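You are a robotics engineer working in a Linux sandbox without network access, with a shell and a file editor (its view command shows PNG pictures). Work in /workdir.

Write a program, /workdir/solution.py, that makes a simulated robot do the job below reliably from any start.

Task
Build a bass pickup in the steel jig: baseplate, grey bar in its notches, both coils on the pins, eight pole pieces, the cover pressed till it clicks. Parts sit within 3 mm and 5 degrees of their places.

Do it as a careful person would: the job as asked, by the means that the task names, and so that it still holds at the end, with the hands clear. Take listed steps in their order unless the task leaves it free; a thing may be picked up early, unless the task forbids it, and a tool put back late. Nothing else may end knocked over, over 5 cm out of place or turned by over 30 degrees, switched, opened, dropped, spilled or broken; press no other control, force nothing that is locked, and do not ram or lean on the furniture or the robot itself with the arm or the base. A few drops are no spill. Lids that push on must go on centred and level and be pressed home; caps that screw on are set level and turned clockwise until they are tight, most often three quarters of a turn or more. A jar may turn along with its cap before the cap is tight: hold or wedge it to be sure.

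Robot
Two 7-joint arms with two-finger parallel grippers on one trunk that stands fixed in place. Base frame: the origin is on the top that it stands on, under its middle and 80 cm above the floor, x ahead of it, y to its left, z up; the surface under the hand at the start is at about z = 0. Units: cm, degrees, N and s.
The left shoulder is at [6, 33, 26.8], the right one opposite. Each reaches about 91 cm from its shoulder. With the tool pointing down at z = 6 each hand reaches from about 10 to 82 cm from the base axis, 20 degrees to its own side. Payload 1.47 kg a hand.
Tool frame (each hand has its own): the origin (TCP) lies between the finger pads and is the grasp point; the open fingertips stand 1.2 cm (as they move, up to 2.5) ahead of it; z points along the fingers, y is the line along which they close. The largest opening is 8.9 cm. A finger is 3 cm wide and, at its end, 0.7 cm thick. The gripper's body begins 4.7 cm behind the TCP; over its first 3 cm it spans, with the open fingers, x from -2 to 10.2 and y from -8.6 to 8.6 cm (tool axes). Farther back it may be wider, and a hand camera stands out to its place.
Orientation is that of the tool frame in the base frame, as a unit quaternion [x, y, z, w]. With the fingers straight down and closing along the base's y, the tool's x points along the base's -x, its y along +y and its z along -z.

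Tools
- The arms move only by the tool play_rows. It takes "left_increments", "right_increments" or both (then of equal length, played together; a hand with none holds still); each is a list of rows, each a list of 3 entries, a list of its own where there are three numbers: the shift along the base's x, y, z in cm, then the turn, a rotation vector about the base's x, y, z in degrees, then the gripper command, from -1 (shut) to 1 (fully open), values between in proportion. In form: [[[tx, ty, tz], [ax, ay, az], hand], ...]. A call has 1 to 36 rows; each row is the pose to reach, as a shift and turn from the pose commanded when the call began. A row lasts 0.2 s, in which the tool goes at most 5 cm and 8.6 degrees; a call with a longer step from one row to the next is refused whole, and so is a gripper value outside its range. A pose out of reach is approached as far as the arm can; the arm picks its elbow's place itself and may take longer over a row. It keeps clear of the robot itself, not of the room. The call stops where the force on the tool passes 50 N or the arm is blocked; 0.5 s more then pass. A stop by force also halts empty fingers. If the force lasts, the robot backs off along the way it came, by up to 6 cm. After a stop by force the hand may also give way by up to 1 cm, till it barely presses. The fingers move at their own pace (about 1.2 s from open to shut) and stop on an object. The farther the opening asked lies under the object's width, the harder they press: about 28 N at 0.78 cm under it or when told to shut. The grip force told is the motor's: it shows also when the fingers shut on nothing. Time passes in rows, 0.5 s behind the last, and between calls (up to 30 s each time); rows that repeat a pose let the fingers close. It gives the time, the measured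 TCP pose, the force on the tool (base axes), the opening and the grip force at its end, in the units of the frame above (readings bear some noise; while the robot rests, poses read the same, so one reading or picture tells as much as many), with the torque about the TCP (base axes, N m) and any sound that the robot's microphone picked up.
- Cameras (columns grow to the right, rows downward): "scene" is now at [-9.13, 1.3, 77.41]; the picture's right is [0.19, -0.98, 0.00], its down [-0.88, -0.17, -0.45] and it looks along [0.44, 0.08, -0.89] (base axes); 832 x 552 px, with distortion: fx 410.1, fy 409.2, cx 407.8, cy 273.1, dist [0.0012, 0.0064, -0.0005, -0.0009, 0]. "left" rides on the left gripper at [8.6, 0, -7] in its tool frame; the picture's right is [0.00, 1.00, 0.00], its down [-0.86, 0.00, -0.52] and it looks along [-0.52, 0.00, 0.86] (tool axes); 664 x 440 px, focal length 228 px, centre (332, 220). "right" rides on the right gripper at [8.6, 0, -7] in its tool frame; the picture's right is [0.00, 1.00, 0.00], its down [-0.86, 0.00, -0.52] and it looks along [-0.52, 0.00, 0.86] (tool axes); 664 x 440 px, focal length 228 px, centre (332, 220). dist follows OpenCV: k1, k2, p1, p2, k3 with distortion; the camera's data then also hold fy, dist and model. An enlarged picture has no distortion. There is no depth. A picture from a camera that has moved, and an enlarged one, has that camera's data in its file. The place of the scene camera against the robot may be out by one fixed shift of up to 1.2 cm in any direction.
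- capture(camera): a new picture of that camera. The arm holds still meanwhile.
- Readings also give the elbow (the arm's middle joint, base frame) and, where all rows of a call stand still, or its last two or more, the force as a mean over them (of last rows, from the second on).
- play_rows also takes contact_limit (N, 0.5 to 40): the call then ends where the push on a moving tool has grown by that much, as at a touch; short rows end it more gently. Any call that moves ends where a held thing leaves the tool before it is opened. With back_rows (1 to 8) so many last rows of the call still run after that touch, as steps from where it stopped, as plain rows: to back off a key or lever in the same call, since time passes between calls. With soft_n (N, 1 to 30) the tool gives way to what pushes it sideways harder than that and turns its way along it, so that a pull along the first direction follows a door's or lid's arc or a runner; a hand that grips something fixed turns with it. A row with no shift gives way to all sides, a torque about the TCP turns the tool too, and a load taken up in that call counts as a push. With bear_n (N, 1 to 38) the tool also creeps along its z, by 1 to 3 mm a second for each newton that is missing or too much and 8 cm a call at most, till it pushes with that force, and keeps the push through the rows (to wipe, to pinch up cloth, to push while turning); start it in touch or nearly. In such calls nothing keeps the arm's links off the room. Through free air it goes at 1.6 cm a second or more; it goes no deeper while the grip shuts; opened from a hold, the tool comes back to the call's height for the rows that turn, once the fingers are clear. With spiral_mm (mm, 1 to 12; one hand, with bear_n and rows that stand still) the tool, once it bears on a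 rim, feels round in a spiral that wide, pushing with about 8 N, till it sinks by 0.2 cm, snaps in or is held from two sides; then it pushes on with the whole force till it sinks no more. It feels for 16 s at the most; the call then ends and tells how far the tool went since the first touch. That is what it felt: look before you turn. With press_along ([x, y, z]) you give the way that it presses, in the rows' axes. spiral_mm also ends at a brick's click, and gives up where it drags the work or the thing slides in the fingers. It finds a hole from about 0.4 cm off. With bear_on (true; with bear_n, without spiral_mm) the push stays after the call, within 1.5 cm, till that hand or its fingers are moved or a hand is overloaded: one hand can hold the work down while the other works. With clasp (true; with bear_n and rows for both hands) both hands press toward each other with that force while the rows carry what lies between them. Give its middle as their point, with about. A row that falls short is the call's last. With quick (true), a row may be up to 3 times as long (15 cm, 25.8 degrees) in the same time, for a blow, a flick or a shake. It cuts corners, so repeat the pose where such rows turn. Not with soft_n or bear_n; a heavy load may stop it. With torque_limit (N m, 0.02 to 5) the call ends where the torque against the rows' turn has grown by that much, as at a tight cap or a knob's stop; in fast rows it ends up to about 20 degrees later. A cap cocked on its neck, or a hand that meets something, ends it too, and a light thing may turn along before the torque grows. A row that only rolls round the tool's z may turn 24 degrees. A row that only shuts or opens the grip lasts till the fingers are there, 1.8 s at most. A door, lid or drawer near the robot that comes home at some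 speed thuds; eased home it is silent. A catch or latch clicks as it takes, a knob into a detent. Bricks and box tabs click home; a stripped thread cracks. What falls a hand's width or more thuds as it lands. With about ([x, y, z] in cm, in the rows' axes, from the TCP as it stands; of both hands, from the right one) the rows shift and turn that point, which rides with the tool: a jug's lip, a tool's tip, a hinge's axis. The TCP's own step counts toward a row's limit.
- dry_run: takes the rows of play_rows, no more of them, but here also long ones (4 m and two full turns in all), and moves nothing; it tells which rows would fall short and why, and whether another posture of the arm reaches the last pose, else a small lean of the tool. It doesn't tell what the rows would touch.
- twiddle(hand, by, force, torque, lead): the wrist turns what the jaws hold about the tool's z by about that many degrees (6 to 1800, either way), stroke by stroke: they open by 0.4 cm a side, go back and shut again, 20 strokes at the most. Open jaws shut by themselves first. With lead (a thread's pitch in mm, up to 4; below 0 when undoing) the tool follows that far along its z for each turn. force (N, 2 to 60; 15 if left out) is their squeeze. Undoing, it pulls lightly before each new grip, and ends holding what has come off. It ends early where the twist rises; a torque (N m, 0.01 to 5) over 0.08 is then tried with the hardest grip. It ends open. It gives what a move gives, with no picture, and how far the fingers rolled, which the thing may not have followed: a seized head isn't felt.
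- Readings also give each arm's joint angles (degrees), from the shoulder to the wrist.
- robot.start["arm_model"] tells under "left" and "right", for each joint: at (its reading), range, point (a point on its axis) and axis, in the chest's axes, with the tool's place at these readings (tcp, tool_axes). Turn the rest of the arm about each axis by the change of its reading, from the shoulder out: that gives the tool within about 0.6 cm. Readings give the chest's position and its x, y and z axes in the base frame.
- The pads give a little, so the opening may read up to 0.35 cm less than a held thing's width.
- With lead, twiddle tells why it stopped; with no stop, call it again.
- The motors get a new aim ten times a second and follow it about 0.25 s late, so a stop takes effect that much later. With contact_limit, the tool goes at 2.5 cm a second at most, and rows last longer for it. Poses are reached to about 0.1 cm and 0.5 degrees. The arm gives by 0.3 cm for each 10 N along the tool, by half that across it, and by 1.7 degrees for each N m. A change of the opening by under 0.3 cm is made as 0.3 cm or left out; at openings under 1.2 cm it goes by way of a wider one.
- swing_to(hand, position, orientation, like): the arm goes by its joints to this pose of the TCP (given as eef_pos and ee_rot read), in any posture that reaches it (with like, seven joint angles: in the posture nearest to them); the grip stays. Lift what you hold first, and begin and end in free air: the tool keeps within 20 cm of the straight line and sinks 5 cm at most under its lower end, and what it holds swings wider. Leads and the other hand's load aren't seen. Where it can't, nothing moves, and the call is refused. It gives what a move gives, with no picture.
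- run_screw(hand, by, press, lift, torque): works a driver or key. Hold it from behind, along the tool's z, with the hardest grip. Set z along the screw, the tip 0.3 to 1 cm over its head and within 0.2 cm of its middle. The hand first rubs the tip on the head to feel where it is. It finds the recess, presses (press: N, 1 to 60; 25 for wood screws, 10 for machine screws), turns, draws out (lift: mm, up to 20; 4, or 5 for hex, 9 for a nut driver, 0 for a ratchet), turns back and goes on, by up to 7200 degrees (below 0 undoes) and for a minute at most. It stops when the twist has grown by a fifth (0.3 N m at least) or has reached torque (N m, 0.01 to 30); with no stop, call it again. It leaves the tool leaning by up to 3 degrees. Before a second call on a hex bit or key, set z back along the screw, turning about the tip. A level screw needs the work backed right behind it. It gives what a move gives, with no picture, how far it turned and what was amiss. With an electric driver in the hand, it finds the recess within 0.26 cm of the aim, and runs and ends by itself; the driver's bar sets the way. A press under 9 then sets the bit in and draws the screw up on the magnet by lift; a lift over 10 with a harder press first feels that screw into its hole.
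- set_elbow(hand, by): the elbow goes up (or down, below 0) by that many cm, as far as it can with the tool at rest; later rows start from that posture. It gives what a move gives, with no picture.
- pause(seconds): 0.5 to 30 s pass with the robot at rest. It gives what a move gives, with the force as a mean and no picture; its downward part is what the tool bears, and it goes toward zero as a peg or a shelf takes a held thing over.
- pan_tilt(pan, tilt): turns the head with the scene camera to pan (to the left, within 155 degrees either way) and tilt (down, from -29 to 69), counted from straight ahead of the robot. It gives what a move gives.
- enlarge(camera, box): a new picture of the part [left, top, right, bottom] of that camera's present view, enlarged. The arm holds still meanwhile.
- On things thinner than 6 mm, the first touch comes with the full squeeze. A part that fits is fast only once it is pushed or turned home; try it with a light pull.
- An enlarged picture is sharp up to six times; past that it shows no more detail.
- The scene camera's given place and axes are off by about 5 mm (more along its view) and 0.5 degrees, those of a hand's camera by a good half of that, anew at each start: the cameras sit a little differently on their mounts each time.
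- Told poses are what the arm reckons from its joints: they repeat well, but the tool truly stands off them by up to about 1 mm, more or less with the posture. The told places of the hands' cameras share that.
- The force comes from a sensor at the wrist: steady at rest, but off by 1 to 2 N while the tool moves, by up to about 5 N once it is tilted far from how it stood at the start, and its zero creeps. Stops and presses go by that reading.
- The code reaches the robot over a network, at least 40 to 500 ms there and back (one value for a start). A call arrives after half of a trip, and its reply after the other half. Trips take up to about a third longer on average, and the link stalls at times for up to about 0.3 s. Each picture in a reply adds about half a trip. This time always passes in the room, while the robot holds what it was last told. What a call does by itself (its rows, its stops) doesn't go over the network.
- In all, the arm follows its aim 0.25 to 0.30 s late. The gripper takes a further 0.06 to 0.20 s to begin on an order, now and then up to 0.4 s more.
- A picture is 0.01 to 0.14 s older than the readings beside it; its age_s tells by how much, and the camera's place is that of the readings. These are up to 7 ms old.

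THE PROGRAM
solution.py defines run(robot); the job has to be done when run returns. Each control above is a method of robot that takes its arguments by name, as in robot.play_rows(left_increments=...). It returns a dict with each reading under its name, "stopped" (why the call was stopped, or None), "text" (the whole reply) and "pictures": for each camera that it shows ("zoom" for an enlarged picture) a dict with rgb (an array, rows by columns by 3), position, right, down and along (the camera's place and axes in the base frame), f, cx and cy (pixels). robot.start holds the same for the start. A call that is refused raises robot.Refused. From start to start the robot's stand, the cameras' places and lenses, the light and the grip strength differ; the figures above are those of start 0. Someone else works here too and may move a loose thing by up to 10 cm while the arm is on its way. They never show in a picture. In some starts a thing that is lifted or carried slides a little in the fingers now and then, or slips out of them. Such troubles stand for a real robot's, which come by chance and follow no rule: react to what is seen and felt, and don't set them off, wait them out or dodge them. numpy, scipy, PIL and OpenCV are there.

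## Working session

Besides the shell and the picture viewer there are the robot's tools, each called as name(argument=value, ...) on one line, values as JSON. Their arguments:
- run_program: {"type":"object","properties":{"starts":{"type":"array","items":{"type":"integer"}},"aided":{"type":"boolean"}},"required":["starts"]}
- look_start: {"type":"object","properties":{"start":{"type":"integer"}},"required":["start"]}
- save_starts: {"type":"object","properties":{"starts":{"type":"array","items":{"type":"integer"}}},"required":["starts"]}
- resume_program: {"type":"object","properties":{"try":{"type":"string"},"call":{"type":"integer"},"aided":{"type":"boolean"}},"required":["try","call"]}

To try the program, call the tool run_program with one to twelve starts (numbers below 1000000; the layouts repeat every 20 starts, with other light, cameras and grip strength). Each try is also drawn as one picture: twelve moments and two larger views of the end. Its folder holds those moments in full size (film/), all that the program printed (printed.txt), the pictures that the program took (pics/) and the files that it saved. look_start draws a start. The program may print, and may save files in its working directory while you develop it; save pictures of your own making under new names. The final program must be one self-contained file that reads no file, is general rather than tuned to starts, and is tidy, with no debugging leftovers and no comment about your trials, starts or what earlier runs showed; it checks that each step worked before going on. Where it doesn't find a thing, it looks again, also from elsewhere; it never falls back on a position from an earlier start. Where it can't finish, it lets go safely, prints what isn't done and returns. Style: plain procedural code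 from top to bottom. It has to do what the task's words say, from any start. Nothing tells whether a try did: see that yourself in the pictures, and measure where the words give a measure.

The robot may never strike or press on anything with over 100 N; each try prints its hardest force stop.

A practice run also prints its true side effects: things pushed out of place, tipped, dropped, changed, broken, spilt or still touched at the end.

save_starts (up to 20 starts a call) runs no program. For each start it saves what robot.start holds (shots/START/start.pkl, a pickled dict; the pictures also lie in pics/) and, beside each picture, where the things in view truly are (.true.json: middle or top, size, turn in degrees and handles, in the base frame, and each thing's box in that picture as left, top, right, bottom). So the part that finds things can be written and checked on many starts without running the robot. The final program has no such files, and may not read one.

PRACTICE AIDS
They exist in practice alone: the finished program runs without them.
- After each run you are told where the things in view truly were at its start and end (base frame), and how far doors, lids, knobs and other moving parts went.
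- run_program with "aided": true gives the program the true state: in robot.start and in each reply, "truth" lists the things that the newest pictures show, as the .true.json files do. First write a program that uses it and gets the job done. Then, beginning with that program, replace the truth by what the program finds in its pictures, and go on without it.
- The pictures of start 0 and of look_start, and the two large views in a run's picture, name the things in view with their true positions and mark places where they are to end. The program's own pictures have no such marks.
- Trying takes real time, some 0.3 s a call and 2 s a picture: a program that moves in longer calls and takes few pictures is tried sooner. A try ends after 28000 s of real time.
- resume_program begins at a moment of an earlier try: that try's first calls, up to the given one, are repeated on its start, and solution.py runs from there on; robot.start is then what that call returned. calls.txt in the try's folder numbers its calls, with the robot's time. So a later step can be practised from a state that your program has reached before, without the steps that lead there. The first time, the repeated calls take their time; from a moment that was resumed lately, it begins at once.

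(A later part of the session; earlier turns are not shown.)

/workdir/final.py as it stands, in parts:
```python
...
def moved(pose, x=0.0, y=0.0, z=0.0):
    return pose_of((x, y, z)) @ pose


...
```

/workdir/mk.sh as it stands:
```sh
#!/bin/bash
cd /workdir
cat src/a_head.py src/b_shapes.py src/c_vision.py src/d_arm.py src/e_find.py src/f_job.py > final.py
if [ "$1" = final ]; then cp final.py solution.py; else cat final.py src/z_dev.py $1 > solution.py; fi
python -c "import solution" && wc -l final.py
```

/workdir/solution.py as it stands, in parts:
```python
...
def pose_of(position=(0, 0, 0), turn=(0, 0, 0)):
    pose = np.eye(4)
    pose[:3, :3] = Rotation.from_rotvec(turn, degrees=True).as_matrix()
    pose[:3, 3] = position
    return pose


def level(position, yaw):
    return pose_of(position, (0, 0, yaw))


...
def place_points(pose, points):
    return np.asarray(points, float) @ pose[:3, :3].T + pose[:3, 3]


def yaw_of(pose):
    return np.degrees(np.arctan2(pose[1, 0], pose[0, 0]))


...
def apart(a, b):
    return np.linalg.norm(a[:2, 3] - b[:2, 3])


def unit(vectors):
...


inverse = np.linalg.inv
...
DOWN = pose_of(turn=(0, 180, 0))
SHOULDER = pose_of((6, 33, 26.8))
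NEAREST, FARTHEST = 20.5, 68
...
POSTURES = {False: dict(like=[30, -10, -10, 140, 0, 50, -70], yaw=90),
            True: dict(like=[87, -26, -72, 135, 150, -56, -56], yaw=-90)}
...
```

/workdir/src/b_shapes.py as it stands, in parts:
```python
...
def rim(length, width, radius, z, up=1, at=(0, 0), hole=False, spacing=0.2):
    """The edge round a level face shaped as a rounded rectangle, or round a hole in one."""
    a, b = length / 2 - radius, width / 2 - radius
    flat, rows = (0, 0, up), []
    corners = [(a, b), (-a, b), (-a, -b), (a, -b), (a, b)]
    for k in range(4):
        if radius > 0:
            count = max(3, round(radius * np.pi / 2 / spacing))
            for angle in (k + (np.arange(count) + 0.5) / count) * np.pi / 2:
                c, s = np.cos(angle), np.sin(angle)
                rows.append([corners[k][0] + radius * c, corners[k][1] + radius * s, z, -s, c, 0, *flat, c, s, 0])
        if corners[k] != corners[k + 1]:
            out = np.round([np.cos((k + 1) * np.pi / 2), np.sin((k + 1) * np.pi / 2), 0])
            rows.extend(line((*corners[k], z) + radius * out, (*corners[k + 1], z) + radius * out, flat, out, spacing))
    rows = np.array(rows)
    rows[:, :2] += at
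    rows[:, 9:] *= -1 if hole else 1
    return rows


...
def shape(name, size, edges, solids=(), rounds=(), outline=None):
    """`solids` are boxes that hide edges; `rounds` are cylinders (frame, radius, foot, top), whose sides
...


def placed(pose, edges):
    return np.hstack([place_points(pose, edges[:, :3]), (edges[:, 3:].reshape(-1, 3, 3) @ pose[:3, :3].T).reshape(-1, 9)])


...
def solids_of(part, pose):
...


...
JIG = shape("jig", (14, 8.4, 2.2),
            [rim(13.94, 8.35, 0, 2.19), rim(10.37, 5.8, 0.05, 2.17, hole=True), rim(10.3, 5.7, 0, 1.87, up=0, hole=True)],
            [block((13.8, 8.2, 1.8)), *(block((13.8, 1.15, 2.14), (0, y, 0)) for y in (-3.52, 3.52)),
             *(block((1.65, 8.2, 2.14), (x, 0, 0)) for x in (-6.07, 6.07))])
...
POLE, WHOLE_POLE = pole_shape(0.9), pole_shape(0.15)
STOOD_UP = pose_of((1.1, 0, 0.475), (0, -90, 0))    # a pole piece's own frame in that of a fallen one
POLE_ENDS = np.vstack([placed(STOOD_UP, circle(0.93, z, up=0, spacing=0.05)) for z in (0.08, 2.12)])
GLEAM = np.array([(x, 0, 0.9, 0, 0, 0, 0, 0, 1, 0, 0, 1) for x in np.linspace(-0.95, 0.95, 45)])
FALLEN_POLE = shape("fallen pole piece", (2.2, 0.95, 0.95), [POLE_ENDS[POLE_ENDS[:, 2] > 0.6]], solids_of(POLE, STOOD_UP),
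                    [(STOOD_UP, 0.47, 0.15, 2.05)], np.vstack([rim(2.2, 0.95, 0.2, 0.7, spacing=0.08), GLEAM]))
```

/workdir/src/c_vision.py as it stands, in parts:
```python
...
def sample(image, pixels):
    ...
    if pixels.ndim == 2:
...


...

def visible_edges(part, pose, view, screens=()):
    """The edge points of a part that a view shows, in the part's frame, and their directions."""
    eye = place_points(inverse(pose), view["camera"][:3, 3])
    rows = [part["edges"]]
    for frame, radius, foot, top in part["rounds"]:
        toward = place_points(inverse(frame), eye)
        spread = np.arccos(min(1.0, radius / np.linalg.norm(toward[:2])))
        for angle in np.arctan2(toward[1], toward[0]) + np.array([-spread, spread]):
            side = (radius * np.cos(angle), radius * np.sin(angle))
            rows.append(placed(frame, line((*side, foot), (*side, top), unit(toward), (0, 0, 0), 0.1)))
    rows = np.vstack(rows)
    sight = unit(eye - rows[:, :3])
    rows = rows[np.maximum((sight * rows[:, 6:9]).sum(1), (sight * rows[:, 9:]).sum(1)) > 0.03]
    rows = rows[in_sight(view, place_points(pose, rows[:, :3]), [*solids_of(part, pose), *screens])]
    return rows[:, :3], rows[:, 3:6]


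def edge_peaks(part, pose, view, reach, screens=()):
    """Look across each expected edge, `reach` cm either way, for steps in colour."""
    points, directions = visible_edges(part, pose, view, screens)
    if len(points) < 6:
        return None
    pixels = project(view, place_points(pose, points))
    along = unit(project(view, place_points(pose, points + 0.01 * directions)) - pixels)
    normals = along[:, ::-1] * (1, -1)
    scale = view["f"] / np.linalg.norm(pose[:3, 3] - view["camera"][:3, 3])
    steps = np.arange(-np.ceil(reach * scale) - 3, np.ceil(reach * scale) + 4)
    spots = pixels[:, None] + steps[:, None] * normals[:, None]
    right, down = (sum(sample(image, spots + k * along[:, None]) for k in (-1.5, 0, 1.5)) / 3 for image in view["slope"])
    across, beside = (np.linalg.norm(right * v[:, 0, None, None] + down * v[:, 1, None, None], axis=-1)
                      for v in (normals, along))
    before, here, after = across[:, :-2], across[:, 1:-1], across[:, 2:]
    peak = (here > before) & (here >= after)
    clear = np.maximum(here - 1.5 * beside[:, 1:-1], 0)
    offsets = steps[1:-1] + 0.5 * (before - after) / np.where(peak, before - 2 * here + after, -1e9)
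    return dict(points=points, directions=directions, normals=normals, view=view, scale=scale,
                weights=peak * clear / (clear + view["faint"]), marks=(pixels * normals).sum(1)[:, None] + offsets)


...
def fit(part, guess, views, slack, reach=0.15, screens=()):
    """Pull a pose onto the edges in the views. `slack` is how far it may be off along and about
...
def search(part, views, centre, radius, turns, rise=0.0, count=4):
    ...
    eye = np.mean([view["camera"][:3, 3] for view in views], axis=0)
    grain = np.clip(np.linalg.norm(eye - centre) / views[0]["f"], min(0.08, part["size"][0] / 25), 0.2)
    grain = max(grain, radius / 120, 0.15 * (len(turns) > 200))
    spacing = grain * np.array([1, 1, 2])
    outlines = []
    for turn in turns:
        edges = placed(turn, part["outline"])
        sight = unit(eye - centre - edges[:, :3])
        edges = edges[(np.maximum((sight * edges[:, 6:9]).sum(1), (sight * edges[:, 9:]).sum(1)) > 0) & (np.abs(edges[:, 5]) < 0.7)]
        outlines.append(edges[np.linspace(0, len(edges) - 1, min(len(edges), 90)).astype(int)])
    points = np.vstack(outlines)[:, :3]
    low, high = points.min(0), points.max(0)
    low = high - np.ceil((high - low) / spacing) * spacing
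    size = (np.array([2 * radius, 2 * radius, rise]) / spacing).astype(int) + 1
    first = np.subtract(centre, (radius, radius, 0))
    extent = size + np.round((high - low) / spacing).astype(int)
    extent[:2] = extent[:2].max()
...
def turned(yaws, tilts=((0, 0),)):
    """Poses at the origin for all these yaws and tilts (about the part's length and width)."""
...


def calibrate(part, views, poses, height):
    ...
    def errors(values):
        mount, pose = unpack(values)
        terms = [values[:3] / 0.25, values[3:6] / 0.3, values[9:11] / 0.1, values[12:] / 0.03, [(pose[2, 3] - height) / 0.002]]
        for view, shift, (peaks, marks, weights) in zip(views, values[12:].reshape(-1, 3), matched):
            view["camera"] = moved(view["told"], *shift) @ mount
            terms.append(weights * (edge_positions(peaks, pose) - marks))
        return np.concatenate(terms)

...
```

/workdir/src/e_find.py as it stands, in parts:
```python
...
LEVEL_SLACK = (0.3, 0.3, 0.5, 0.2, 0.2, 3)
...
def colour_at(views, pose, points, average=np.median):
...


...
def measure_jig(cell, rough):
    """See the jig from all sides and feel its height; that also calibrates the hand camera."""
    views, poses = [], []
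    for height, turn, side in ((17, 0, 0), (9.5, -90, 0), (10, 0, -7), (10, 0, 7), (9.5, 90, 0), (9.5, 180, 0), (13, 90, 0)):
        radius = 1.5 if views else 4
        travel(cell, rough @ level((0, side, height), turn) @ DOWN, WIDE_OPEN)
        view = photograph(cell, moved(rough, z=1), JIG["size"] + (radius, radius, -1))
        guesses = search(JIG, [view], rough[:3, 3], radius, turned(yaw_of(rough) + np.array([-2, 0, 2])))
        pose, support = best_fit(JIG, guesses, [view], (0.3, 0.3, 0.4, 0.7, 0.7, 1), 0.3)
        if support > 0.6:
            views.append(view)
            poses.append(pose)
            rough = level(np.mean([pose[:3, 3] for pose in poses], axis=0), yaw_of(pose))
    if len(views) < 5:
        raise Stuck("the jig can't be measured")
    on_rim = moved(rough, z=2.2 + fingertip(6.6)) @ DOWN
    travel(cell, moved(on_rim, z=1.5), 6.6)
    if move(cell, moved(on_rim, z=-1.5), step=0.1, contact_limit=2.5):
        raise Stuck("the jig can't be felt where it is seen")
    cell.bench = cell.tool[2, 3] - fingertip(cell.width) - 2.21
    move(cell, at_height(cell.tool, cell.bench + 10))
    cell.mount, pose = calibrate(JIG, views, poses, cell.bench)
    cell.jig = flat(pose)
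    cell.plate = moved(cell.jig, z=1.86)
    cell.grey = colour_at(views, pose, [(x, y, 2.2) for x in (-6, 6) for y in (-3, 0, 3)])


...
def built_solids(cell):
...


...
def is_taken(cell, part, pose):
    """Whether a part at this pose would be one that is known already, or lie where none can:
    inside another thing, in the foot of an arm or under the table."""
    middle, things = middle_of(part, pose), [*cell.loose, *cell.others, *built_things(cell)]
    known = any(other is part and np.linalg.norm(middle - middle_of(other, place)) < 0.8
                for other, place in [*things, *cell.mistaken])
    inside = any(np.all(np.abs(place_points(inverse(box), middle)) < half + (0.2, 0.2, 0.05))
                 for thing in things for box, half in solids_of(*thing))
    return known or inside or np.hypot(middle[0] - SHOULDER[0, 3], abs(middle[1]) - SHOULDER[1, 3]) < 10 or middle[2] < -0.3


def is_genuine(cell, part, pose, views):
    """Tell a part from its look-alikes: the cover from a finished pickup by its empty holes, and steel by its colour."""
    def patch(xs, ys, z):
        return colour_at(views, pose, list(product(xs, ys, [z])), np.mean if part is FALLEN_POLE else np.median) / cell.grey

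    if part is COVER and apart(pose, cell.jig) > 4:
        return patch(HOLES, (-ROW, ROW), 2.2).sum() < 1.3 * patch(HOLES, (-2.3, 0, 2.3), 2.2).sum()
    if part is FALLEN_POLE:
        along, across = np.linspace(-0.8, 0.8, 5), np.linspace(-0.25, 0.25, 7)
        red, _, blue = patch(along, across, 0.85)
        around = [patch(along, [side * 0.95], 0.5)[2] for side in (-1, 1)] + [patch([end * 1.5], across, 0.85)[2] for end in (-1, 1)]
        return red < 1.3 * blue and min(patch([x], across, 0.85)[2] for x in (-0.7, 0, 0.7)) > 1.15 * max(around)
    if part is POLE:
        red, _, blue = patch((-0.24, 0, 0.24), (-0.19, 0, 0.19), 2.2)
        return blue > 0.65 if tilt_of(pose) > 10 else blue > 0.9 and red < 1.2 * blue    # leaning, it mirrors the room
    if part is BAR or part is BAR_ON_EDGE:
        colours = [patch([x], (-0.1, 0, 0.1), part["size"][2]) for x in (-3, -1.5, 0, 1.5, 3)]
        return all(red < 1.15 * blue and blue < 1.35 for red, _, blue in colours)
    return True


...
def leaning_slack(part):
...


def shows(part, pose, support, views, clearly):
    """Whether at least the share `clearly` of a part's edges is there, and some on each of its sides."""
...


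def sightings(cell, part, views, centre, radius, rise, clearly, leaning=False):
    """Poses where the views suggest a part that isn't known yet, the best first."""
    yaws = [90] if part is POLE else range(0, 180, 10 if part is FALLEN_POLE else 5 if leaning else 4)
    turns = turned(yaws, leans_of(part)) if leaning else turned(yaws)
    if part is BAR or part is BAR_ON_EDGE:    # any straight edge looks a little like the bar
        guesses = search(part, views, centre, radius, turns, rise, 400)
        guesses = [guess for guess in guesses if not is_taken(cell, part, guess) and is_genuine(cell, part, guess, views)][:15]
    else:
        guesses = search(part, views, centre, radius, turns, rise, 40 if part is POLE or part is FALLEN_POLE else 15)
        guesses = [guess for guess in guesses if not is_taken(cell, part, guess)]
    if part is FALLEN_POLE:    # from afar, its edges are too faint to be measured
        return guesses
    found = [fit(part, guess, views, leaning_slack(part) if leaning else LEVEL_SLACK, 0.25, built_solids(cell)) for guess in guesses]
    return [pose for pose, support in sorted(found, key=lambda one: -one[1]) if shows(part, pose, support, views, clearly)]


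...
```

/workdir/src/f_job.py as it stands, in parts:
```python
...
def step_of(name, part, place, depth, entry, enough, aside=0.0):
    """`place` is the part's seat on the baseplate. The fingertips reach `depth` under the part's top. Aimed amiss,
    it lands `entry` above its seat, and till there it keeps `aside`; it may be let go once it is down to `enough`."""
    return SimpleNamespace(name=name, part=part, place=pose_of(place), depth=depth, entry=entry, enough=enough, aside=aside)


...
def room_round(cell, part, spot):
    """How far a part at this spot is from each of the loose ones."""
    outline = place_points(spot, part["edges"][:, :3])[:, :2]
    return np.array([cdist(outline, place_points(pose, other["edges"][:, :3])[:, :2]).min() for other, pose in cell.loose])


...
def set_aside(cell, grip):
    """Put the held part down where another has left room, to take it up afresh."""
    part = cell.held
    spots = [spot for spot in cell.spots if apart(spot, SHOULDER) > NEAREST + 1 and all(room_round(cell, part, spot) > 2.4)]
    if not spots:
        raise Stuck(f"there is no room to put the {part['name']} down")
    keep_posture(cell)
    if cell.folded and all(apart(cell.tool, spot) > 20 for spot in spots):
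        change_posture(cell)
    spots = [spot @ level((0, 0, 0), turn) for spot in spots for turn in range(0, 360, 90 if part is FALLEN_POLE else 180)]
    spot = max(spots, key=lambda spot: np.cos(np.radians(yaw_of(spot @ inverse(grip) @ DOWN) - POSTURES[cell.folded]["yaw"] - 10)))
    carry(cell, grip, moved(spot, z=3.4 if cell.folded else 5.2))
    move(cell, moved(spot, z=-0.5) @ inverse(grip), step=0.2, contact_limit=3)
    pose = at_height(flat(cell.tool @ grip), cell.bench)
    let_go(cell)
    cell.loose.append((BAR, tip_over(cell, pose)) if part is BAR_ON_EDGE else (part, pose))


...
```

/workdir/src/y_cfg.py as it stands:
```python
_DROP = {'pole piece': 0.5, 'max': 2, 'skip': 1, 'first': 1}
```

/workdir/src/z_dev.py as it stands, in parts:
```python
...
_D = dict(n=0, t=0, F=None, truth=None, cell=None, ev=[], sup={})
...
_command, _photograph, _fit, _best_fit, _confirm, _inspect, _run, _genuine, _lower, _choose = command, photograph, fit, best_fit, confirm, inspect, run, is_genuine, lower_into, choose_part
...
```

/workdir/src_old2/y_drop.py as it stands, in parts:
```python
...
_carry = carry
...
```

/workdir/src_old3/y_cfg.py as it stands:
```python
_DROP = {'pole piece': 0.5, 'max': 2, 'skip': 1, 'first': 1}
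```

```bash
cd /workdir; python - <<'E'
def sub(f,a,b):
    f='src/'+f; s=open(f).read(); assert s.count(a)==1,(f,a,s.count(a)); open(f,'w').write(s.replace(a,b))
sub('b_shapes.py','''    return np.hstack([place_points(pose, edges[:, :3]), (edges[:, 3:].reshape(-1, 3, 3) @ pose[:3, :3].T).reshape(-1, 9)])''',
'''    directions = edges[:, 3:].reshape(-1, 3, 3) @ pose[:3, :3].T
    return np.hstack([place_points(pose, edges[:, :3]), directions.reshape(-1, 9)])''')
sub('b_shapes.py','''            [rim(13.94, 8.35, 0, 2.19), rim(10.37, 5.8, 0.05, 2.17, hole=True), rim(10.3, 5.7, 0, 1.87, up=0, hole=True)],''',
'''            [rim(13.94, 8.35, 0, 2.19),
             rim(10.37, 5.8, 0.05, 2.17, hole=True), rim(10.3, 5.7, 0, 1.87, up=0, hole=True)],''')
sub('b_shapes.py','''FALLEN_POLE = shape("fallen pole piece", (2.2, 0.95, 0.95), [POLE_ENDS[POLE_ENDS[:, 2] > 0.6]], solids_of(POLE, STOOD_UP),
                    [(STOOD_UP, 0.47, 0.15, 2.05)], np.vstack([rim(2.2, 0.95, 0.2, 0.7, spacing=0.08), GLEAM]))''',
'''FALLEN_POLE = shape("fallen pole piece", (2.2, 0.95, 0.95), [POLE_ENDS[POLE_ENDS[:, 2] > 0.6]],
                    solids=solids_of(POLE, STOOD_UP), rounds=[(STOOD_UP, 0.47, 0.15, 2.05)],
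                    outline=np.vstack([rim(2.2, 0.95, 0.2, 0.7, spacing=0.08), GLEAM]))''')
sub('b_shapes.py','''    flat, rows = (0, 0, up), []''','''    face, rows = (0, 0, up), []''')
sub('b_shapes.py','''-s, c, 0, *flat, c, s, 0])''','''-s, c, 0, *face, c, s, 0])''')
sub('b_shapes.py','''(*corners[k + 1], z) + radius * out, flat, out, spacing))''','''(*corners[k + 1], z) + radius * out, face, out, spacing))''')
sub('c_vision.py','''    right, down = (sum(sample(image, spots + k * along[:, None]) for k in (-1.5, 0, 1.5)) / 3 for image in view["slope"])''',
'''    right, down = (sum(sample(image, spots + k * along[:, None]) for k in (-1.5, 0, 1.5)) / 3
                   for image in view["slope"])''')
sub('c_vision.py','''        edges = edges[(np.maximum((sight * edges[:, 6:9]).sum(1), (sight * edges[:, 9:]).sum(1)) > 0) & (np.abs(edges[:, 5]) < 0.7)]''',
'''        edges = edges[(openness(edges, sight) > 0) & (np.abs(edges[:, 5]) < 0.7)]''')
sub('c_vision.py','''    sight = unit(eye - rows[:, :3])
    rows = rows[np.maximum((sight * rows[:, 6:9]).sum(1), (sight * rows[:, 9:]).sum(1)) > 0.03]''',
'''    rows = rows[openness(rows, unit(eye - rows[:, :3])) > 0.03]''')
sub('c_vision.py','''def visible_edges(''','''def openness(edges, sight):
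    """How squarely the better seen of each edge's two faces looks along the line of sight."""
    return np.maximum((sight * edges[:, 6:9]).sum(1), (sight * edges[:, 9:]).sum(1))


def visible_edges(''')
sub('c_vision.py','''        terms = [values[:3] / 0.25, values[3:6] / 0.3, values[9:11] / 0.1, values[12:] / 0.03, [(pose[2, 3] - height) / 0.002]]''',
'''        terms = [values[:3] / 0.25, values[3:6] / 0.3, values[9:11] / 0.1, values[12:] / 0.03,
                 [(pose[2, 3] - height) / 0.002]]''')
sub('e_find.py','''    views, poses = [], []
    for height, turn, side in ((17, 0, 0), (9.5, -90, 0), (10, 0, -7), (10, 0, 7), (9.5, 90, 0), (9.5, 180, 0), (13, 90, 0)):''',
'''    views, poses = [], []
    stations = (17, 0, 0), (9.5, -90, 0), (10, 0, -7), (10, 0, 7), (9.5, 90, 0), (9.5, 180, 0), (13, 90, 0)
    for height, turn, side in stations:''')
sub('e_find.py','''    return known or inside or np.hypot(middle[0] - SHOULDER[0, 3], abs(middle[1]) - SHOULDER[1, 3]) < 10 or middle[2] < -0.3''',
'''    in_foot = np.hypot(middle[0] - SHOULDER[0, 3], abs(middle[1]) - SHOULDER[1, 3]) < 10
    return known or inside or in_foot or middle[2] < -0.3''')
sub('e_find.py','''    """Tell a part from its look-alikes: the cover from a finished pickup by its empty holes, and steel by its colour."""
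    def patch(xs, ys, z):
        return colour_at(views, pose, list(product(xs, ys, [z])), np.mean if part is FALLEN_POLE else np.median) / cell.grey
''','''    """Tell a part from its look-alikes: the cover from a finished pickup by its empty holes, steel by its colour."""
    def patch(xs, ys, z):
        average = np.mean if part is FALLEN_POLE else np.median
        return colour_at(views, pose, list(product(xs, ys, [z])), average) / cell.grey
''')
sub('e_find.py','''        around = [patch(along, [side * 0.95], 0.5)[2] for side in (-1, 1)] + [patch([end * 1.5], across, 0.85)[2] for end in (-1, 1)]''',
'''        around = [patch(along, [side * 0.95], 0.5)[2] for side in (-1, 1)]
        around += [patch([end * 1.5], across, 0.85)[2] for end in (-1, 1)]''')
sub('e_find.py','''        guesses = [guess for guess in guesses if not is_taken(cell, part, guess) and is_genuine(cell, part, guess, views)][:15]''',
'''        guesses = [guess for guess in guesses if not is_taken(cell, part, guess)]
        guesses = [guess for guess in guesses if is_genuine(cell, part, guess, views)][:15]''')
sub('e_find.py','''    found = [fit(part, guess, views, leaning_slack(part) if leaning else LEVEL_SLACK, 0.25, built_solids(cell)) for guess in guesses]
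    return [pose for pose, support in sorted(found, key=lambda one: -one[1]) if shows(part, pose, support, views, clearly)]''',
'''    slack = leaning_slack(part) if leaning else LEVEL_SLACK
    found = [fit(part, guess, views, slack, 0.25, built_solids(cell)) for guess in guesses]
    found.sort(key=lambda one: -one[1])
    return [pose for pose, support in found if shows(part, pose, support, views, clearly)]''')
sub('f_job.py','''    return SimpleNamespace(name=name, part=part, place=pose_of(place), depth=depth, entry=entry, enough=enough, aside=aside)''',
'''    return SimpleNamespace(name=name, part=part, place=pose_of(place), depth=depth,
                           entry=entry, enough=enough, aside=aside)''')
sub('f_job.py','''    return np.array([cdist(outline, place_points(pose, other["edges"][:, :3])[:, :2]).min() for other, pose in cell.loose])''',
'''    return np.array([cdist(outline, place_points(pose, other["edges"][:, :3])[:, :2]).min()
                     for other, pose in cell.loose])''')
sub('f_job.py','''    spots = [spot for spot in cell.spots if apart(spot, SHOULDER) > NEAREST + 1 and all(room_round(cell, part, spot) > 2.4)]''',
'''    spots = [spot for spot in cell.spots
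             if apart(spot, SHOULDER) > NEAREST + 1 and all(room_round(cell, part, spot) > 2.4)]''')
sub('f_job.py','''    spots = [spot @ level((0, 0, 0), turn) for spot in spots for turn in range(0, 360, 90 if part is FALLEN_POLE else 180)]
    spot = max(spots, key=lambda spot: np.cos(np.radians(yaw_of(spot @ inverse(grip) @ DOWN) - POSTURES[cell.folded]["yaw"] - 10)))''',
'''    turns, handy = turned(range(0, 360, 90 if part is FALLEN_POLE else 180)), POSTURES[cell.folded]["yaw"] + 10
    spot = max((spot @ turn for spot in spots for turn in turns),
               key=lambda spot: np.cos(np.radians(yaw_of(spot @ inverse(grip) @ DOWN) - handy)))''')
s=open('src/c_vision.py').read().rstrip('\n')+'\n'; open('src/c_vision.py','w').write(s)
E
./mk.sh final; awk 'length>120' solution.py; grep -n -B4 -A1 "^# -----" solution.py | cut -c1-80; python - <<'E'
import re
s=open('/workdir/solution.py').read(); print([s[:m.start()].count('\n') for m in re.finditer(r'\n\n\n\n',s)])
E
```

```text
1103 final.py
12-from scipy.spatial.distance import cdist
13-from scipy.spatial.transform import Rotation
14-
15-
16:# ---------------------------------------------------------------- poses
17-
--
66-
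67-inverse = np.linalg.inv
68-
69-
70:# ---------------------------------------------------------------- what the p
71-# An edge is a row of: point, direction, and the normals of the two faces tha
--
182-                    solids=solids_of(POLE, STOOD_UP), rounds=[(STOOD_UP, 0.4
183-                    outline=np.vstack([rim(2.2, 0.95, 0.2, 0.7, spacing=0.08
184-
185-
186:# ---------------------------------------------------------------- pictures
187-
--
410-        errors(values)
411-    return unpack(values)
412-
413-
414:# ---------------------------------------------------------------- the arm
415-
--
557-    picture = command(cell, "enlarge", camera="left", box=box)["pictures"]["
558-    return make_view(picture, cell.mount, finger_boxes(cell.tool, cell.width
559-
560-
561:# ---------------------------------------------------------------- finding t
562-
--
788-        raise Stuck(f"no {kind['name']} can be found")
789-    return cell.loose.pop(min(listed, key=lambda k: apart(cell.loose[k][1], 
790-
791-
792:# ---------------------------------------------------------------- the steps
793-
[]
```

```bash
cd /workdir; cat > src/y_jig.py <<'E'
# dev: believe the jig to be elsewhere once
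def inspect(cell, steps):
    if steps[0].name == 'second coil' and not _D.get('shifted'):
        _D['shifted'] = 1; _D['ev'].append('SHIFT')
        new = moved(cell.jig, 3, -6) @ level((0, 0, 0), 8)
        cell.plate = new @ inverse(cell.jig) @ cell.plate; cell.jig = new
    return _inspect(cell, steps)
E
echo "_DROP = {'pole piece': 0.4, 'max': 1, 'skip': 2, 'first': 0}" > src/y_cfg.py; ./mk.sh "src/y_drop.py src/y_cfg.py src/y_jig.py"
```

```text
1103 final.py
```

run_program(starts=[46,47])

```text
start 46: the program ran to its end; ended at 904 s after 480 calls; force stops 0; side effects: none; picture: runs/040_start46/film.png
truly, at the start (base frame, cm): brass baseplate middle [34.7, 36.5, 2.5], turned -90.0 degrees; grey bar middle [20.8, 36.5, 2.6], turned -90.0 degrees; copper coil middle [26.7, 36.5, 2.2], turned -90.0 degrees; copper coil middle [31.7, 26.0, 2.2], turned 0.0 degrees; pole piece middle [20.7, 1.0, 2.7], turned -90.0 degrees; pole piece middle [20.7, -3.2, 2.7], turned -90.0 degrees; pole piece middle [20.7, -7.4, 2.7], turned -90.0 degrees; pole piece middle [20.7, -11.6, 2.7], turned -90.0 degrees; pole piece middle [24.9, 1.0, 2.7], turned -90.0 degrees; pole piece middle [24.9, -3.2, 2.7], turned -90.0 degrees; pole piece middle [24.9, -7.4, 2.7], turned -90.0 degrees; pole piece middle [24.9, -11.6, 2.7], turned -90.0 degrees; black pickup cover middle [33.0, 0.0, 2.7], turned 0.0 degrees; steel threaded insert middle [42.5, 0.0, 1.0], turned -70.0 degrees; long hex key middle [42.6, -13.6, 1.4], turned -12.0 degrees; brass threaded insert middle [45.5, 8.5, 1.0], turned -70.0 degrees
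truly, at the end (base frame, cm): brass baseplate middle [28.3, 13.4, 4.3], turned -90.0 degrees; grey bar middle [28.3, 13.4, 4.1], turned -90.0 degrees; copper coil middle [27.0, 13.4, 5.0], turned -90.0 degrees; copper coil middle [29.6, 13.5, 5.0], turned -90.0 degrees; pole piece middle [27.0, 10.6, 4.9], turned -91.0 degrees; pole piece middle [27.0, 12.5, 4.9], turned -88.0 degrees; pole piece middle [27.0, 14.4, 4.9], turned -90.0 degrees; pole piece middle [27.0, 16.2, 4.9], turned -91.0 degrees; pole piece middle [29.5, 10.6, 4.9], turned -90.0 degrees; pole piece middle [29.5, 12.5, 4.9], turned -91.0 degrees; pole piece middle [29.5, 14.4, 4.9], turned -92.0 degrees; pole piece middle [29.5, 16.3, 4.9], turned -149.0 degrees; black pickup cover middle [28.3, 13.4, 4.9], turned -90.0 degrees; steel pickup jig middle [28.3, 13.4, 2.7], turned -90.0 degrees; pickup assembly board middle [28.3, 13.4, 2.3], turned -90.0 degrees; cardboard sheet middle [33.8, 12.9, 0.2], turned -89.0 degrees
truly, parts that move: drill quill slides from 0 (shut) to 60 (open) mm: 48.6 at the start, 48.6 to 48.6 on the way, 48.6 at the end; left bench drawer slides from 0 (shut) to 340 (open) mm: 0 at the start, 0 to 0 on the way, 0 at the end; right bench drawer slides from 0 (shut) to 340 (open) mm: 0 at the start, 0 to 0 on the way, 0 at the end
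The pickup is built and its cover has clicked.
t 903.5 real 1290 pics 130 SHIFT DROP:pole@424 lost:pole piece@430 pole7:spiral

start 47: the program ran to its end; ended at 342 s after 191 calls; force stops 0; side effects: none; picture: runs/040_start47/film.png
truly, at the start (base frame, cm): brass baseplate middle [34.7, 21.5, 2.5], turned -90.0 degrees; grey bar middle [20.8, 21.5, 2.6], turned -90.0 degrees; copper coil middle [26.7, 21.5, 2.2], turned -90.0 degrees; copper coil middle [31.7, 11.0, 2.2], turned 0.0 degrees; pole piece middle [20.7, -14.0, 2.7], turned -90.0 degrees; pole piece middle [20.7, -18.2, 2.7], turned -90.0 degrees; pole piece middle [20.7, -22.4, 2.7], turned -90.0 degrees; pole piece middle [20.7, -26.6, 2.7], turned -90.0 degrees; pole piece middle [24.9, -14.0, 2.7], turned -90.0 degrees; pole piece middle [24.9, -18.2, 2.7], turned -90.0 degrees; pole piece middle [24.9, -22.4, 2.7], turned -90.0 degrees; pole piece middle [24.9, -26.6, 2.7], turned -90.0 degrees; black pickup cover middle [33.0, -15.0, 2.7], turned 0.0 degrees; long hex key middle [42.6, -28.6, 1.4], turned -12.0 degrees; steel pickup jig middle [28.2, -1.5, 2.7], turned -90.0 degrees; black neck bolt middle [45.0, 24.0, 4.0], turned -98.0 degrees
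truly, at the end (base frame, cm): brass baseplate middle [28.2, -1.6, 4.3], turned -90.0 degrees; grey bar middle [28.2, -1.6, 4.1], turned -89.0 degrees; copper coil middle [26.9, -1.6, 5.0], turned -90.0 degrees; copper coil middle [29.5, -1.6, 5.0], turned -90.0 degrees; pole piece middle [20.7, -14.1, 2.7], turned -90.0 degrees; pole piece middle [20.7, -18.3, 2.7], turned -90.0 degrees; pole piece middle [20.7, -22.5, 2.7], turned -90.0 degrees; pole piece middle [20.7, -26.7, 2.7], turned -90.0 degrees; pole piece middle [28.1, -0.4, 6.1], turned 90.0 degrees; pole piece middle [24.9, -18.3, 2.7], turned -90.0 degrees; pole piece middle [24.9, -22.5, 2.7], turned -90.0 degrees; pole piece middle [24.9, -26.7, 2.7], turned -90.0 degrees; black pickup cover middle [33.0, -15.1, 2.7], turned 0.0 degrees; steel pickup jig middle [28.2, -1.6, 2.7], turned -90.0 degrees; pickup assembly board middle [28.2, -1.6, 2.3], turned -90.0 degrees; cardboard sheet middle [33.8, -2.1, 0.2], turned -89.0 degrees
truly, parts that move: left bench drawer slides from 0 (shut) to 340 (open) mm: 0 at the start, 0 to 0 on the way, 0 at the end
Stopped: it found no way there; nothing moved. Not done: pole piece 1, pole piece 2, pole piece 3, pole piece 4, pole piece 5, pole piece 6, pole piece 7, pole piece 8, cover
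t 342.1 real 476 pics 58 second coil:spiral SHIFT DROP:pole@244 lost:pole piece@249
```

```bash
cd /workdir; tail -62 runs/040_start47/log.txt | cut -c1-175; tail -5 runs/040_start47/calls.txt | cut -c1-400; grep -n -A14 "LOWER second" runs/040_start46/log.txt | cut -c1-150 | head -40
```

```text
252    . travel<overlook  (25.09 -9.27 19.53 y90.2 t0.3) w 8.88 F [0.5, -0.1, 0.0]   [29, 1, 37, 121, -1, 58, -23]
252 PIC 45 overlook<search_area
254    . travel<overlook  (29.18 -14.21 19.52 y90.2 t0.3) w 8.88 F [0.6, -0.1, 0.1]   [31, 15, 36, 107, -10, 61, -19]
254 PIC 46 overlook<search_area
255    . travel<overlook  (33.06 -9.19 19.48 y89.9 t0.2) w 8.88 F [0.5, -0.3, 0.0]   [25, 9, 34, 113, -6, 60, -28]
255 PIC 47 overlook<search_area
255   found fallen pole piece 0.00/0.00 (24.12 -11.45 1.75 y0.0 t0.0) ok
262    . travel<overlook  (22.14 -11.39 12.11 y89.8 t0.2) w 8.88 F [0.4, -0.2, 0.1]   [32, 11, 39, 125, -10, 46, -13]
262 PIC 48 overlook<confirm
264    . travel<overlook  (26.08 -16.46 12.11 y90.0 t0.2) w 8.88 F [0.4, -0.5, -0.1]   [36, 23, 35, 110, -17, 52, -11]
264 PIC 49 overlook<confirm
266    . travel<overlook  (30.10 -11.46 12.08 y90.0 t0.2) w 8.88 F [0.5, -0.2, 0.0]   [28, 17, 35, 117, -13, 49, -19]
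266 PIC 50 overlook<confirm
266   best confirm<confirm fallen pole piece 0.89 (24.15 -11.27 1.68 y-3.2 t0.6) d [ 0.03  0.17 -0.06] [-0.   0.6 -3.2]
266   found fallen pole piece 0.89/0.00 (24.15 -11.27 1.68 y-3.2 t0.6) ok
266 CONFIRM fallen pole piece weak 0.82 (24.15 -11.27 1.61 y-3.2 t0.0)
266 CHOSE fallen pole piece (24.15 -11.27 1.61 y-3.2 t0.0)
270    . travel<pick  (24.18 -11.23 9.13 y176.7 t0.1) w 1.87 F [0.6, 0.0, 0.6]   [42, 14, 26, 125, -9, 42, 71]
270 PIC 51 look_at<pick
270   best look_at<pick fallen pole piece 0.90 (24.09 -11.25 1.61 y-4.1 t0.0) d [-0.06  0.03  0.  ] [ 0.   0.  -0.9]
272    . travel<pick  (25.63 -11.37 9.12 y175.8 t2.8) w 1.87 F [0.4, -0.2, 0.1]   [40, 16, 26, 123, -7, 44, 66]
276    . pick<fit_part  (25.60 -11.35 4.88 y175.9 t3.4) w 1.87 F [0.3, 0.3, 1.3] 16 force on the tool changed  [41, 22, 24, 123, -10, 39, 68]
276    . pick<fit_part  (25.57 -11.37 4.97 y175.9 t3.3) w 1.87 F [0.4, -0.1, 0.0]   [41, 22, 24, 123, -10, 39, 68]
276 PIC 52 look_at<pick
276   best look_at<pick fallen pole piece 0.96 (24.06 -11.27 1.61 y-3.8 t0.0) d [-0.03 -0.02  0.  ] [0.  0.  0.2]
278    . travel<pick  (22.69 -11.17 9.13 y176.3 t0.4) w 1.87 F [0.6, -0.2, 0.0]   [43, 13, 27, 127, -9, 42, 72]
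282    . pick<fit_part  (22.69 -11.20 4.92 y176.4 t0.2) w 1.87 F [0.5, 0.1, 0.5] 16 force on the tool changed  [45, 19, 25, 128, -13, 36, 75]
283    . pick<fit_part  (22.68 -11.19 5.00 y176.4 t0.3) w 1.87 F [0.4, -0.3, -0.2]   [44, 19, 25, 128, -13, 36, 75]
283 PIC 53 look_at<pick
283   best look_at<pick fallen pole piece 0.96 (24.09 -11.25 1.62 y-3.9 t0.0) d [0.02 0.02 0.  ] [ 0.  0. -0.]
286    . travel<pick  (24.10 -10.13 9.11 y89.2 t0.3) w 3.17 F [0.3, -0.2, 0.0]   [30, 14, 38, 128, -13, 42, -14]
290    . pick<fit_part  (24.14 -10.14 4.88 y89.4 t0.3) w 3.17 F [0.1, -0.5, 0.6] 17 force on the tool changed  [33, 20, 34, 128, -19, 37, -10]
291    . pick<fit_part  (24.12 -10.15 4.97 y89.4 t0.4) w 3.17 F [0.6, -0.2, 0.1]   [33, 20, 34, 128, -19, 37, -10]
291 PIC 54 look_at<pick
291   best look_at<pick fallen pole piece 0.87 (24.22 -11.21 1.62 y-3.7 t0.0) d [0.13 0.03 0.  ] [0.  0.  0.1]
294    . travel<pick  (23.09 -11.23 9.14 y179.8 t0.3) w 1.97 F [0.4, -0.1, -0.2]   [44, 14, 26, 126, -9, 42, 75]
298    . pick<fit_part  (23.08 -11.26 4.90 y179.7 t0.3) w 1.97 F [0.3, -0.3, 0.6] 17 force on the tool changed  [46, 19, 23, 127, -13, 36, 78]
299    . pick<fit_part  (23.10 -11.15 5.01 y179.7 t0.3) w 1.97 F [0.2, -0.1, -0.1]   [45, 19, 24, 127, -13, 36, 78]
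299 PIC 55 look_at<pick
299   best look_at<pick fallen pole piece 0.94 (24.09 -11.27 1.62 y-3.9 t0.0) d [-0.13 -0.05  0.  ] [ 0.   0.  -0.2]
303    . travel<pick  (24.11 -12.41 9.06 y89.5 t0.4) w 3.17 F [0.4, -0.1, -0.2]   [32, 19, 38, 122, -16, 44, -11]
307    . pick<fit_part  (24.07 -12.38 4.79 y89.7 t0.4) w 3.17 F [-0.2, 0.4, 1.4] 17 force on the tool changed  [35, 24, 34, 123, -21, 39, -7]
308    . pick<fit_part  (24.08 -12.38 4.90 y89.7 t0.4) w 3.17 F [0.3, -0.3, -0.1]   [34, 24, 34, 123, -21, 39, -7]
308 PIC 56 look_at<pick
308   best look_at<pick fallen pole piece 0.95 (24.19 -11.21 1.62 y-4.3 t0.0) d [0.1  0.06 0.  ] [-0.   0.  -0.5]
311    . travel<pick  (25.29 -11.21 9.12 y179.0 t0.1) w 1.97 F [0.3, 0.0, 0.0]   [43, 15, 24, 124, -9, 42, 72]
315    . pick<fit_part  (25.25 -11.28 4.92 y178.9 t0.1) w 1.97 F [0.3, 0.2, 0.6] 16 force on the tool changed  [44, 20, 22, 125, -13, 36, 75]
316    . pick<fit_part  (25.22 -11.27 5.02 y178.9 t0.1) w 1.97 F [0.4, -0.1, -0.1]   [44, 20, 22, 125, -13, 37, 74]
316 PIC 57 look_at<pick
316   best look_at<pick fallen pole piece 0.92 (24.08 -11.27 1.63 y-4.0 t0.0) d [-0.11 -0.07  0.  ] [0.  0.  0.4]
320    . travel<pick  (24.12 -10.82 9.51 y89.6 t35.3) w 3.17 F [0.7, -0.2, -0.4]   [-10, 21, 71, 152, -2, -9, -34]
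324    . pick<fit_part  (24.08 -11.00 4.62 y89.7 t34.8) w 3.17 F [0.8, -0.2, -0.2]   [9, 27, 52, 151, 1, -17, -39]
324 PIC 58 look_at<pick
324   best look_at<pick fallen pole piece 0.93 (24.16 -11.22 1.63 y-3.8 t0.0) d [0.08 0.05 0.  ] [0.  0.  0.1]
326    . set_fingers<pick  (24.12 -10.97 4.60 y89.4 t34.8) w 2.21 F [0.8, -0.3, 0.0]   [9, 27, 52, 151, 1, -17, -40]
328    . travel<keep_posture  (28.20 -1.58 19.59 y90.3 t0.3) w 2.21 F [0.3, 0.4, -0.3]   [-66, 16, 126, 132, -15, 59, -21]
336    . run<run  (28.12 -1.57 10.67 y90.3 t0.3) w 2.21 F [0.7, -0.4, -0.1]   [-58, 0, 116, 139, 0, 41, -32]
339    . run<run  (28.16 -1.58 8.49 y90.2 t0.3) w 2.21 F [0.5, -0.2, 1.2] 11 force on the tool changed  [-59, -6, 117, 140, 9, 38, -39]
340    . set_fingers<let_go  (28.16 -1.58 8.49 y90.2 t0.3) w 3.07 F [0.5, -0.3, 0.0]   [-59, -6, 117, 140, 9, 38, -39]
341    . let_go<run  (28.12 -1.54 11.56 y90.2 t0.2) w 3.07 F [0.3, -0.3, 0.1]   [-56, 3, 114, 139, -4, 43, -29]
342    . run<run  (28.09 -1.59 23.70 y90.2 t0.0) w 3.07 F [0.3, -0.3, -0.1]   [-63, 21, 126, 127, -18, 66, -17]
342 REAL {'pan_': 1, 'capt': 2, 'enla': 46, 'play': 283, 'swin': 11, 'playC': 100} cpu 33
186 336.0 s play_rows
187 338.7 s play_rows
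188 340.1 s play_rows
189 340.9 s play_rows
190 342.1 s play_rows
163:216 LOWER second coil True off [0.   0.03 0.39] 
164-217    . set_fingers<let_go  (26.96 13.41 8.22 y90.2 t0.3) w 3.36 F [0.7, 0.3, 0.1]   [36, -21, 8, 164, 5, 36, -51]
165-218    . let_go<put_in  (26.95 13.43 11.61 y90.1 t0.4) w 3.36 F [0.7, -0.1, 0.0]   [36, -27, 8, 162, 5, 44, -51]
166-220    . travel<inspect  (34.43 10.39 11.59 y98.1 t0.2) w 3.36 F [0.7, 0.2, 0.0]   [31, -10, 7, 148, 2, 42, -45]
167-220 PIC 34 inspect<inspect
168-222    . travel<inspect  (27.41 9.45 11.61 y98.1 t0.2) w 3.36 F [0.9, -0.1, 0.2]   [36, -20, 12, 157, 6, 43, -39]
169-222 PIC 35 inspect<inspect
170-222   fit inspect<inspect jig 0.13 (31.25 7.51 1.63 y97.9 t0.0) d [-0.01  0.09  0.  ] [-0.  -0.  -0.1]
171-224    . travel<overlook  (29.26 7.32 22.29 y89.7 t0.5) w 8.89 F [0.7, -0.3, 0.0]   [37, -24, 10, 140, 4, 63, -46]
172-224 PIC 36 overlook<follow_jig
173-226    . travel<overlook  (33.24 2.41 22.28 y89.7 t0.0) w 8.89 F [0.5, -0.2, 0.2]   [36, -11, 11, 130, 2, 62, -44]
174-226 PIC 37 overlook<follow_jig
175-228    . travel<overlook  (37.27 7.48 22.18 y90.3 t0.0) w 8.89 F [0.6, -0.5, -0.3]   [33, -12, 6, 131, 2, 61, -52]
176-228 PIC 38 overlook<follow_jig
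177-228   best follow_jig<inspect jig 0.76 (28.25 13.43 1.64 y89.9 t0.0) d [ 0.04 -0.04  0.  ] [ 0. -0.  1.]
```

```bash
cd /workdir; tail -14 runs/040_start47/calls.txt; cat > solution.py <<'E'
import numpy as np
from scipy.spatial.transform import Rotation
LIKE=[30, -10, -10, 140, 0, 50, -70]
def run(robot):
    s=robot.start; print(s['left_eef_pos'], s['left_joint angles'], s['left_elbow'])
    q=(Rotation.from_euler('z',90,degrees=True)*Rotation.from_euler('y',180,degrees=True)).as_quat().tolist()
    def sw(p,like):
        try:
            r=robot.swing_to(hand='left',position=p,orientation=q,like=like); print('OK',p,like,r['left_eef_pos'],r['left_joint angles'],r['t']); return r
        except robot.Refused as e: print('refused',p,like,e)
    p=list(s['left_eef_pos'])
    for pos in (p,[p[0],p[1],p[2]+5],[p[0],p[1],p[2]+10],[p[0]+6,p[1],p[2]],[p[0]+6,p[1]+15,p[2]+10]):
        if sw(pos,LIKE): return
    j=np.array(s['left_joint angles'])
    for k in (1/3,2/3,1):
        sw(p,(j+k*(np.array(LIKE)-j)).tolist())
E
```

```text
177 311.1 s play_rows
178 315.0 s play_rows
179 315.8 s play_rows
180 315.8 s enlarge
181 319.6 s play_rows
182 323.6 s play_rows
183 323.6 s enlarge
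184 325.6 s play_rows
185 328.1 s play_rows
186 336.0 s play_rows
187 338.7 s play_rows
188 340.1 s play_rows
189 340.9 s play_rows
190 342.1 s play_rows
```

resume_program(try="040_start47", call=185)

```text
start 47: the program ran to its end; ended at 329 s after 8 calls; force stops 0; side effects: bp pole4 is still touched; picture: runs/041_start47/film.png
truly, at the start (base frame, cm): brass baseplate middle [34.7, 21.5, 2.5], turned -90.0 degrees; grey bar middle [20.8, 21.5, 2.6], turned -90.0 degrees; copper coil middle [26.7, 21.5, 2.2], turned -90.0 degrees; copper coil middle [31.7, 11.0, 2.2], turned 0.0 degrees; pole piece middle [20.7, -14.0, 2.7], turned -90.0 degrees; pole piece middle [20.7, -18.2, 2.7], turned -90.0 degrees; pole piece middle [20.7, -22.4, 2.7], turned -90.0 degrees; pole piece middle [20.7, -26.6, 2.7], turned -90.0 degrees; pole piece middle [24.9, -14.0, 2.7], turned -90.0 degrees; pole piece middle [24.9, -18.2, 2.7], turned -90.0 degrees; pole piece middle [24.9, -22.4, 2.7], turned -90.0 degrees; pole piece middle [24.9, -26.6, 2.7], turned -90.0 degrees; black pickup cover middle [33.0, -15.0, 2.7], turned 0.0 degrees; long hex key middle [42.6, -28.6, 1.4], turned -12.0 degrees; steel pickup jig middle [28.2, -1.5, 2.7], turned -90.0 degrees; black neck bolt middle [45.0, 24.0, 4.0], turned -98.0 degrees
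truly, at the end (base frame, cm): brass baseplate middle [28.2, -1.6, 4.3], turned -90.0 degrees; grey bar middle [28.2, -1.6, 4.1], turned -89.0 degrees; copper coil middle [26.9, -1.6, 5.0], turned -90.0 degrees; copper coil middle [29.5, -1.6, 5.0], turned -90.0 degrees; pole piece middle [20.7, -14.1, 2.7], turned -90.0 degrees; pole piece middle [20.7, -18.3, 2.7], turned -90.0 degrees; pole piece middle [20.7, -22.5, 2.7], turned -90.0 degrees; pole piece middle [20.7, -26.7, 2.7], turned -90.0 degrees; pole piece middle [28.1, -0.4, 17.2], turned 87.0 degrees; pole piece middle [24.9, -18.3, 2.7], turned -90.0 degrees; pole piece middle [24.9, -22.5, 2.7], turned -90.0 degrees; pole piece middle [24.9, -26.7, 2.7], turned -90.0 degrees; black pickup cover middle [33.0, -15.1, 2.7], turned 0.0 degrees; steel pickup jig middle [28.2, -1.6, 2.7], turned -90.0 degrees; pickup assembly board middle [28.2, -1.6, 2.3], turned -90.0 degrees; cardboard sheet middle [33.8, -2.1, 0.2], turned -89.0 degrees
truly, parts that move: left bench drawer slides from 0 (shut) to 340 (open) mm: 0 at the start, 0 to 0 on the way, 0 at the end
[28.2, -1.57, 19.6] [-65.5, 15.5, 125.8, 131.7, -14.8, 58.6, -20.6] [11.9, 35.72, 55.91]
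refused [28.2, -1.57, 19.6] [30, -10, -10, 140, 0, 50, -70] it found no way there; nothing moved
refused [28.2, -1.57, 24.6] [30, -10, -10, 140, 0, 50, -70] it found no way there; nothing moved
refused [28.2, -1.57, 29.6] [30, -10, -10, 140, 0, 50, -70] it found no way there; nothing moved
refused [34.2, -1.57, 19.6] [30, -10, -10, 140, 0, 50, -70] it found no way there; nothing moved
refused [34.2, 13.43, 29.6] [30, -10, -10, 140, 0, 50, -70] it found no way there; nothing moved
refused [28.2, -1.57, 19.6] [-33.66666666666667, 7.0, 80.53333333333333, 134.46666666666667, -9.866666666666667, 55.733333333333334, -37.06666666666666] it found no way there; nothing moved
refused [28.2, -1.57, 19.6] [-1.8333333333333357, -1.5, 35.266666666666666, 137.23333333333332, -4.933333333333334, 52.86666666666667, -53.53333333333333] it found no way there; nothing moved
refused [28.2, -1.57, 19.6] [30.0, -10.0, -10.000000000000014, 140.0, 0.0, 50.0, -70.0] it found no way there; nothing moved
```

```bash
cd /workdir; cat > solution.py <<'E'
import numpy as np
from scipy.spatial.transform import Rotation
LIKE=[30, -10, -10, 140, 0, 50, -70]
def run(robot):
    s=robot.start; print(s['left_eef_pos'], s['left_joint angles'], s['left_elbow'])
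    q=(Rotation.from_euler('z',90,degrees=True)*Rotation.from_euler('y',180,degrees=True)).as_quat().tolist()
    def sw(p,like):
        try:
            r=robot.swing_to(hand='left',position=p,orientation=q,**({'like':like} if like else {})); print('OK',p,like,r['left_eef_pos'],r['left_joint angles'],r['t']); return r
        except robot.Refused as e: print('refused',p,like,e)
    p=list(s['left_eef_pos'])
    sw([p[0],p[1],p[2]+2],list(s['left_joint angles']))
    sw([p[0]+5,p[1],p[2]+2],None)
    for by in (-4,-4):
        try:
            r=robot.set_elbow(hand='left',by=by); print('elbow',by,r['left_joint angles'],r['left_elbow'],r['left_eef_pos'])
        except robot.Refused as e: print('refused elbow',e)
        if sw(p,LIKE): return
    r=robot.play_rows(left_increments=[[[0,0,-3*k],[0,0,0],-0.9] for k in (1,2,3)]); 
    r=robot.play_rows(left_increments=[[[0,0,0],[0,0,0],0]]*3); 
    r=robot.play_rows(left_increments=[[[0,0,3*k],[0,0,0],0] for k in (1,2,3)]); print(r['left_joint angles'],r['left_gripper_width'])
    sw(p,LIKE)
E
```

```text
(no output)
```

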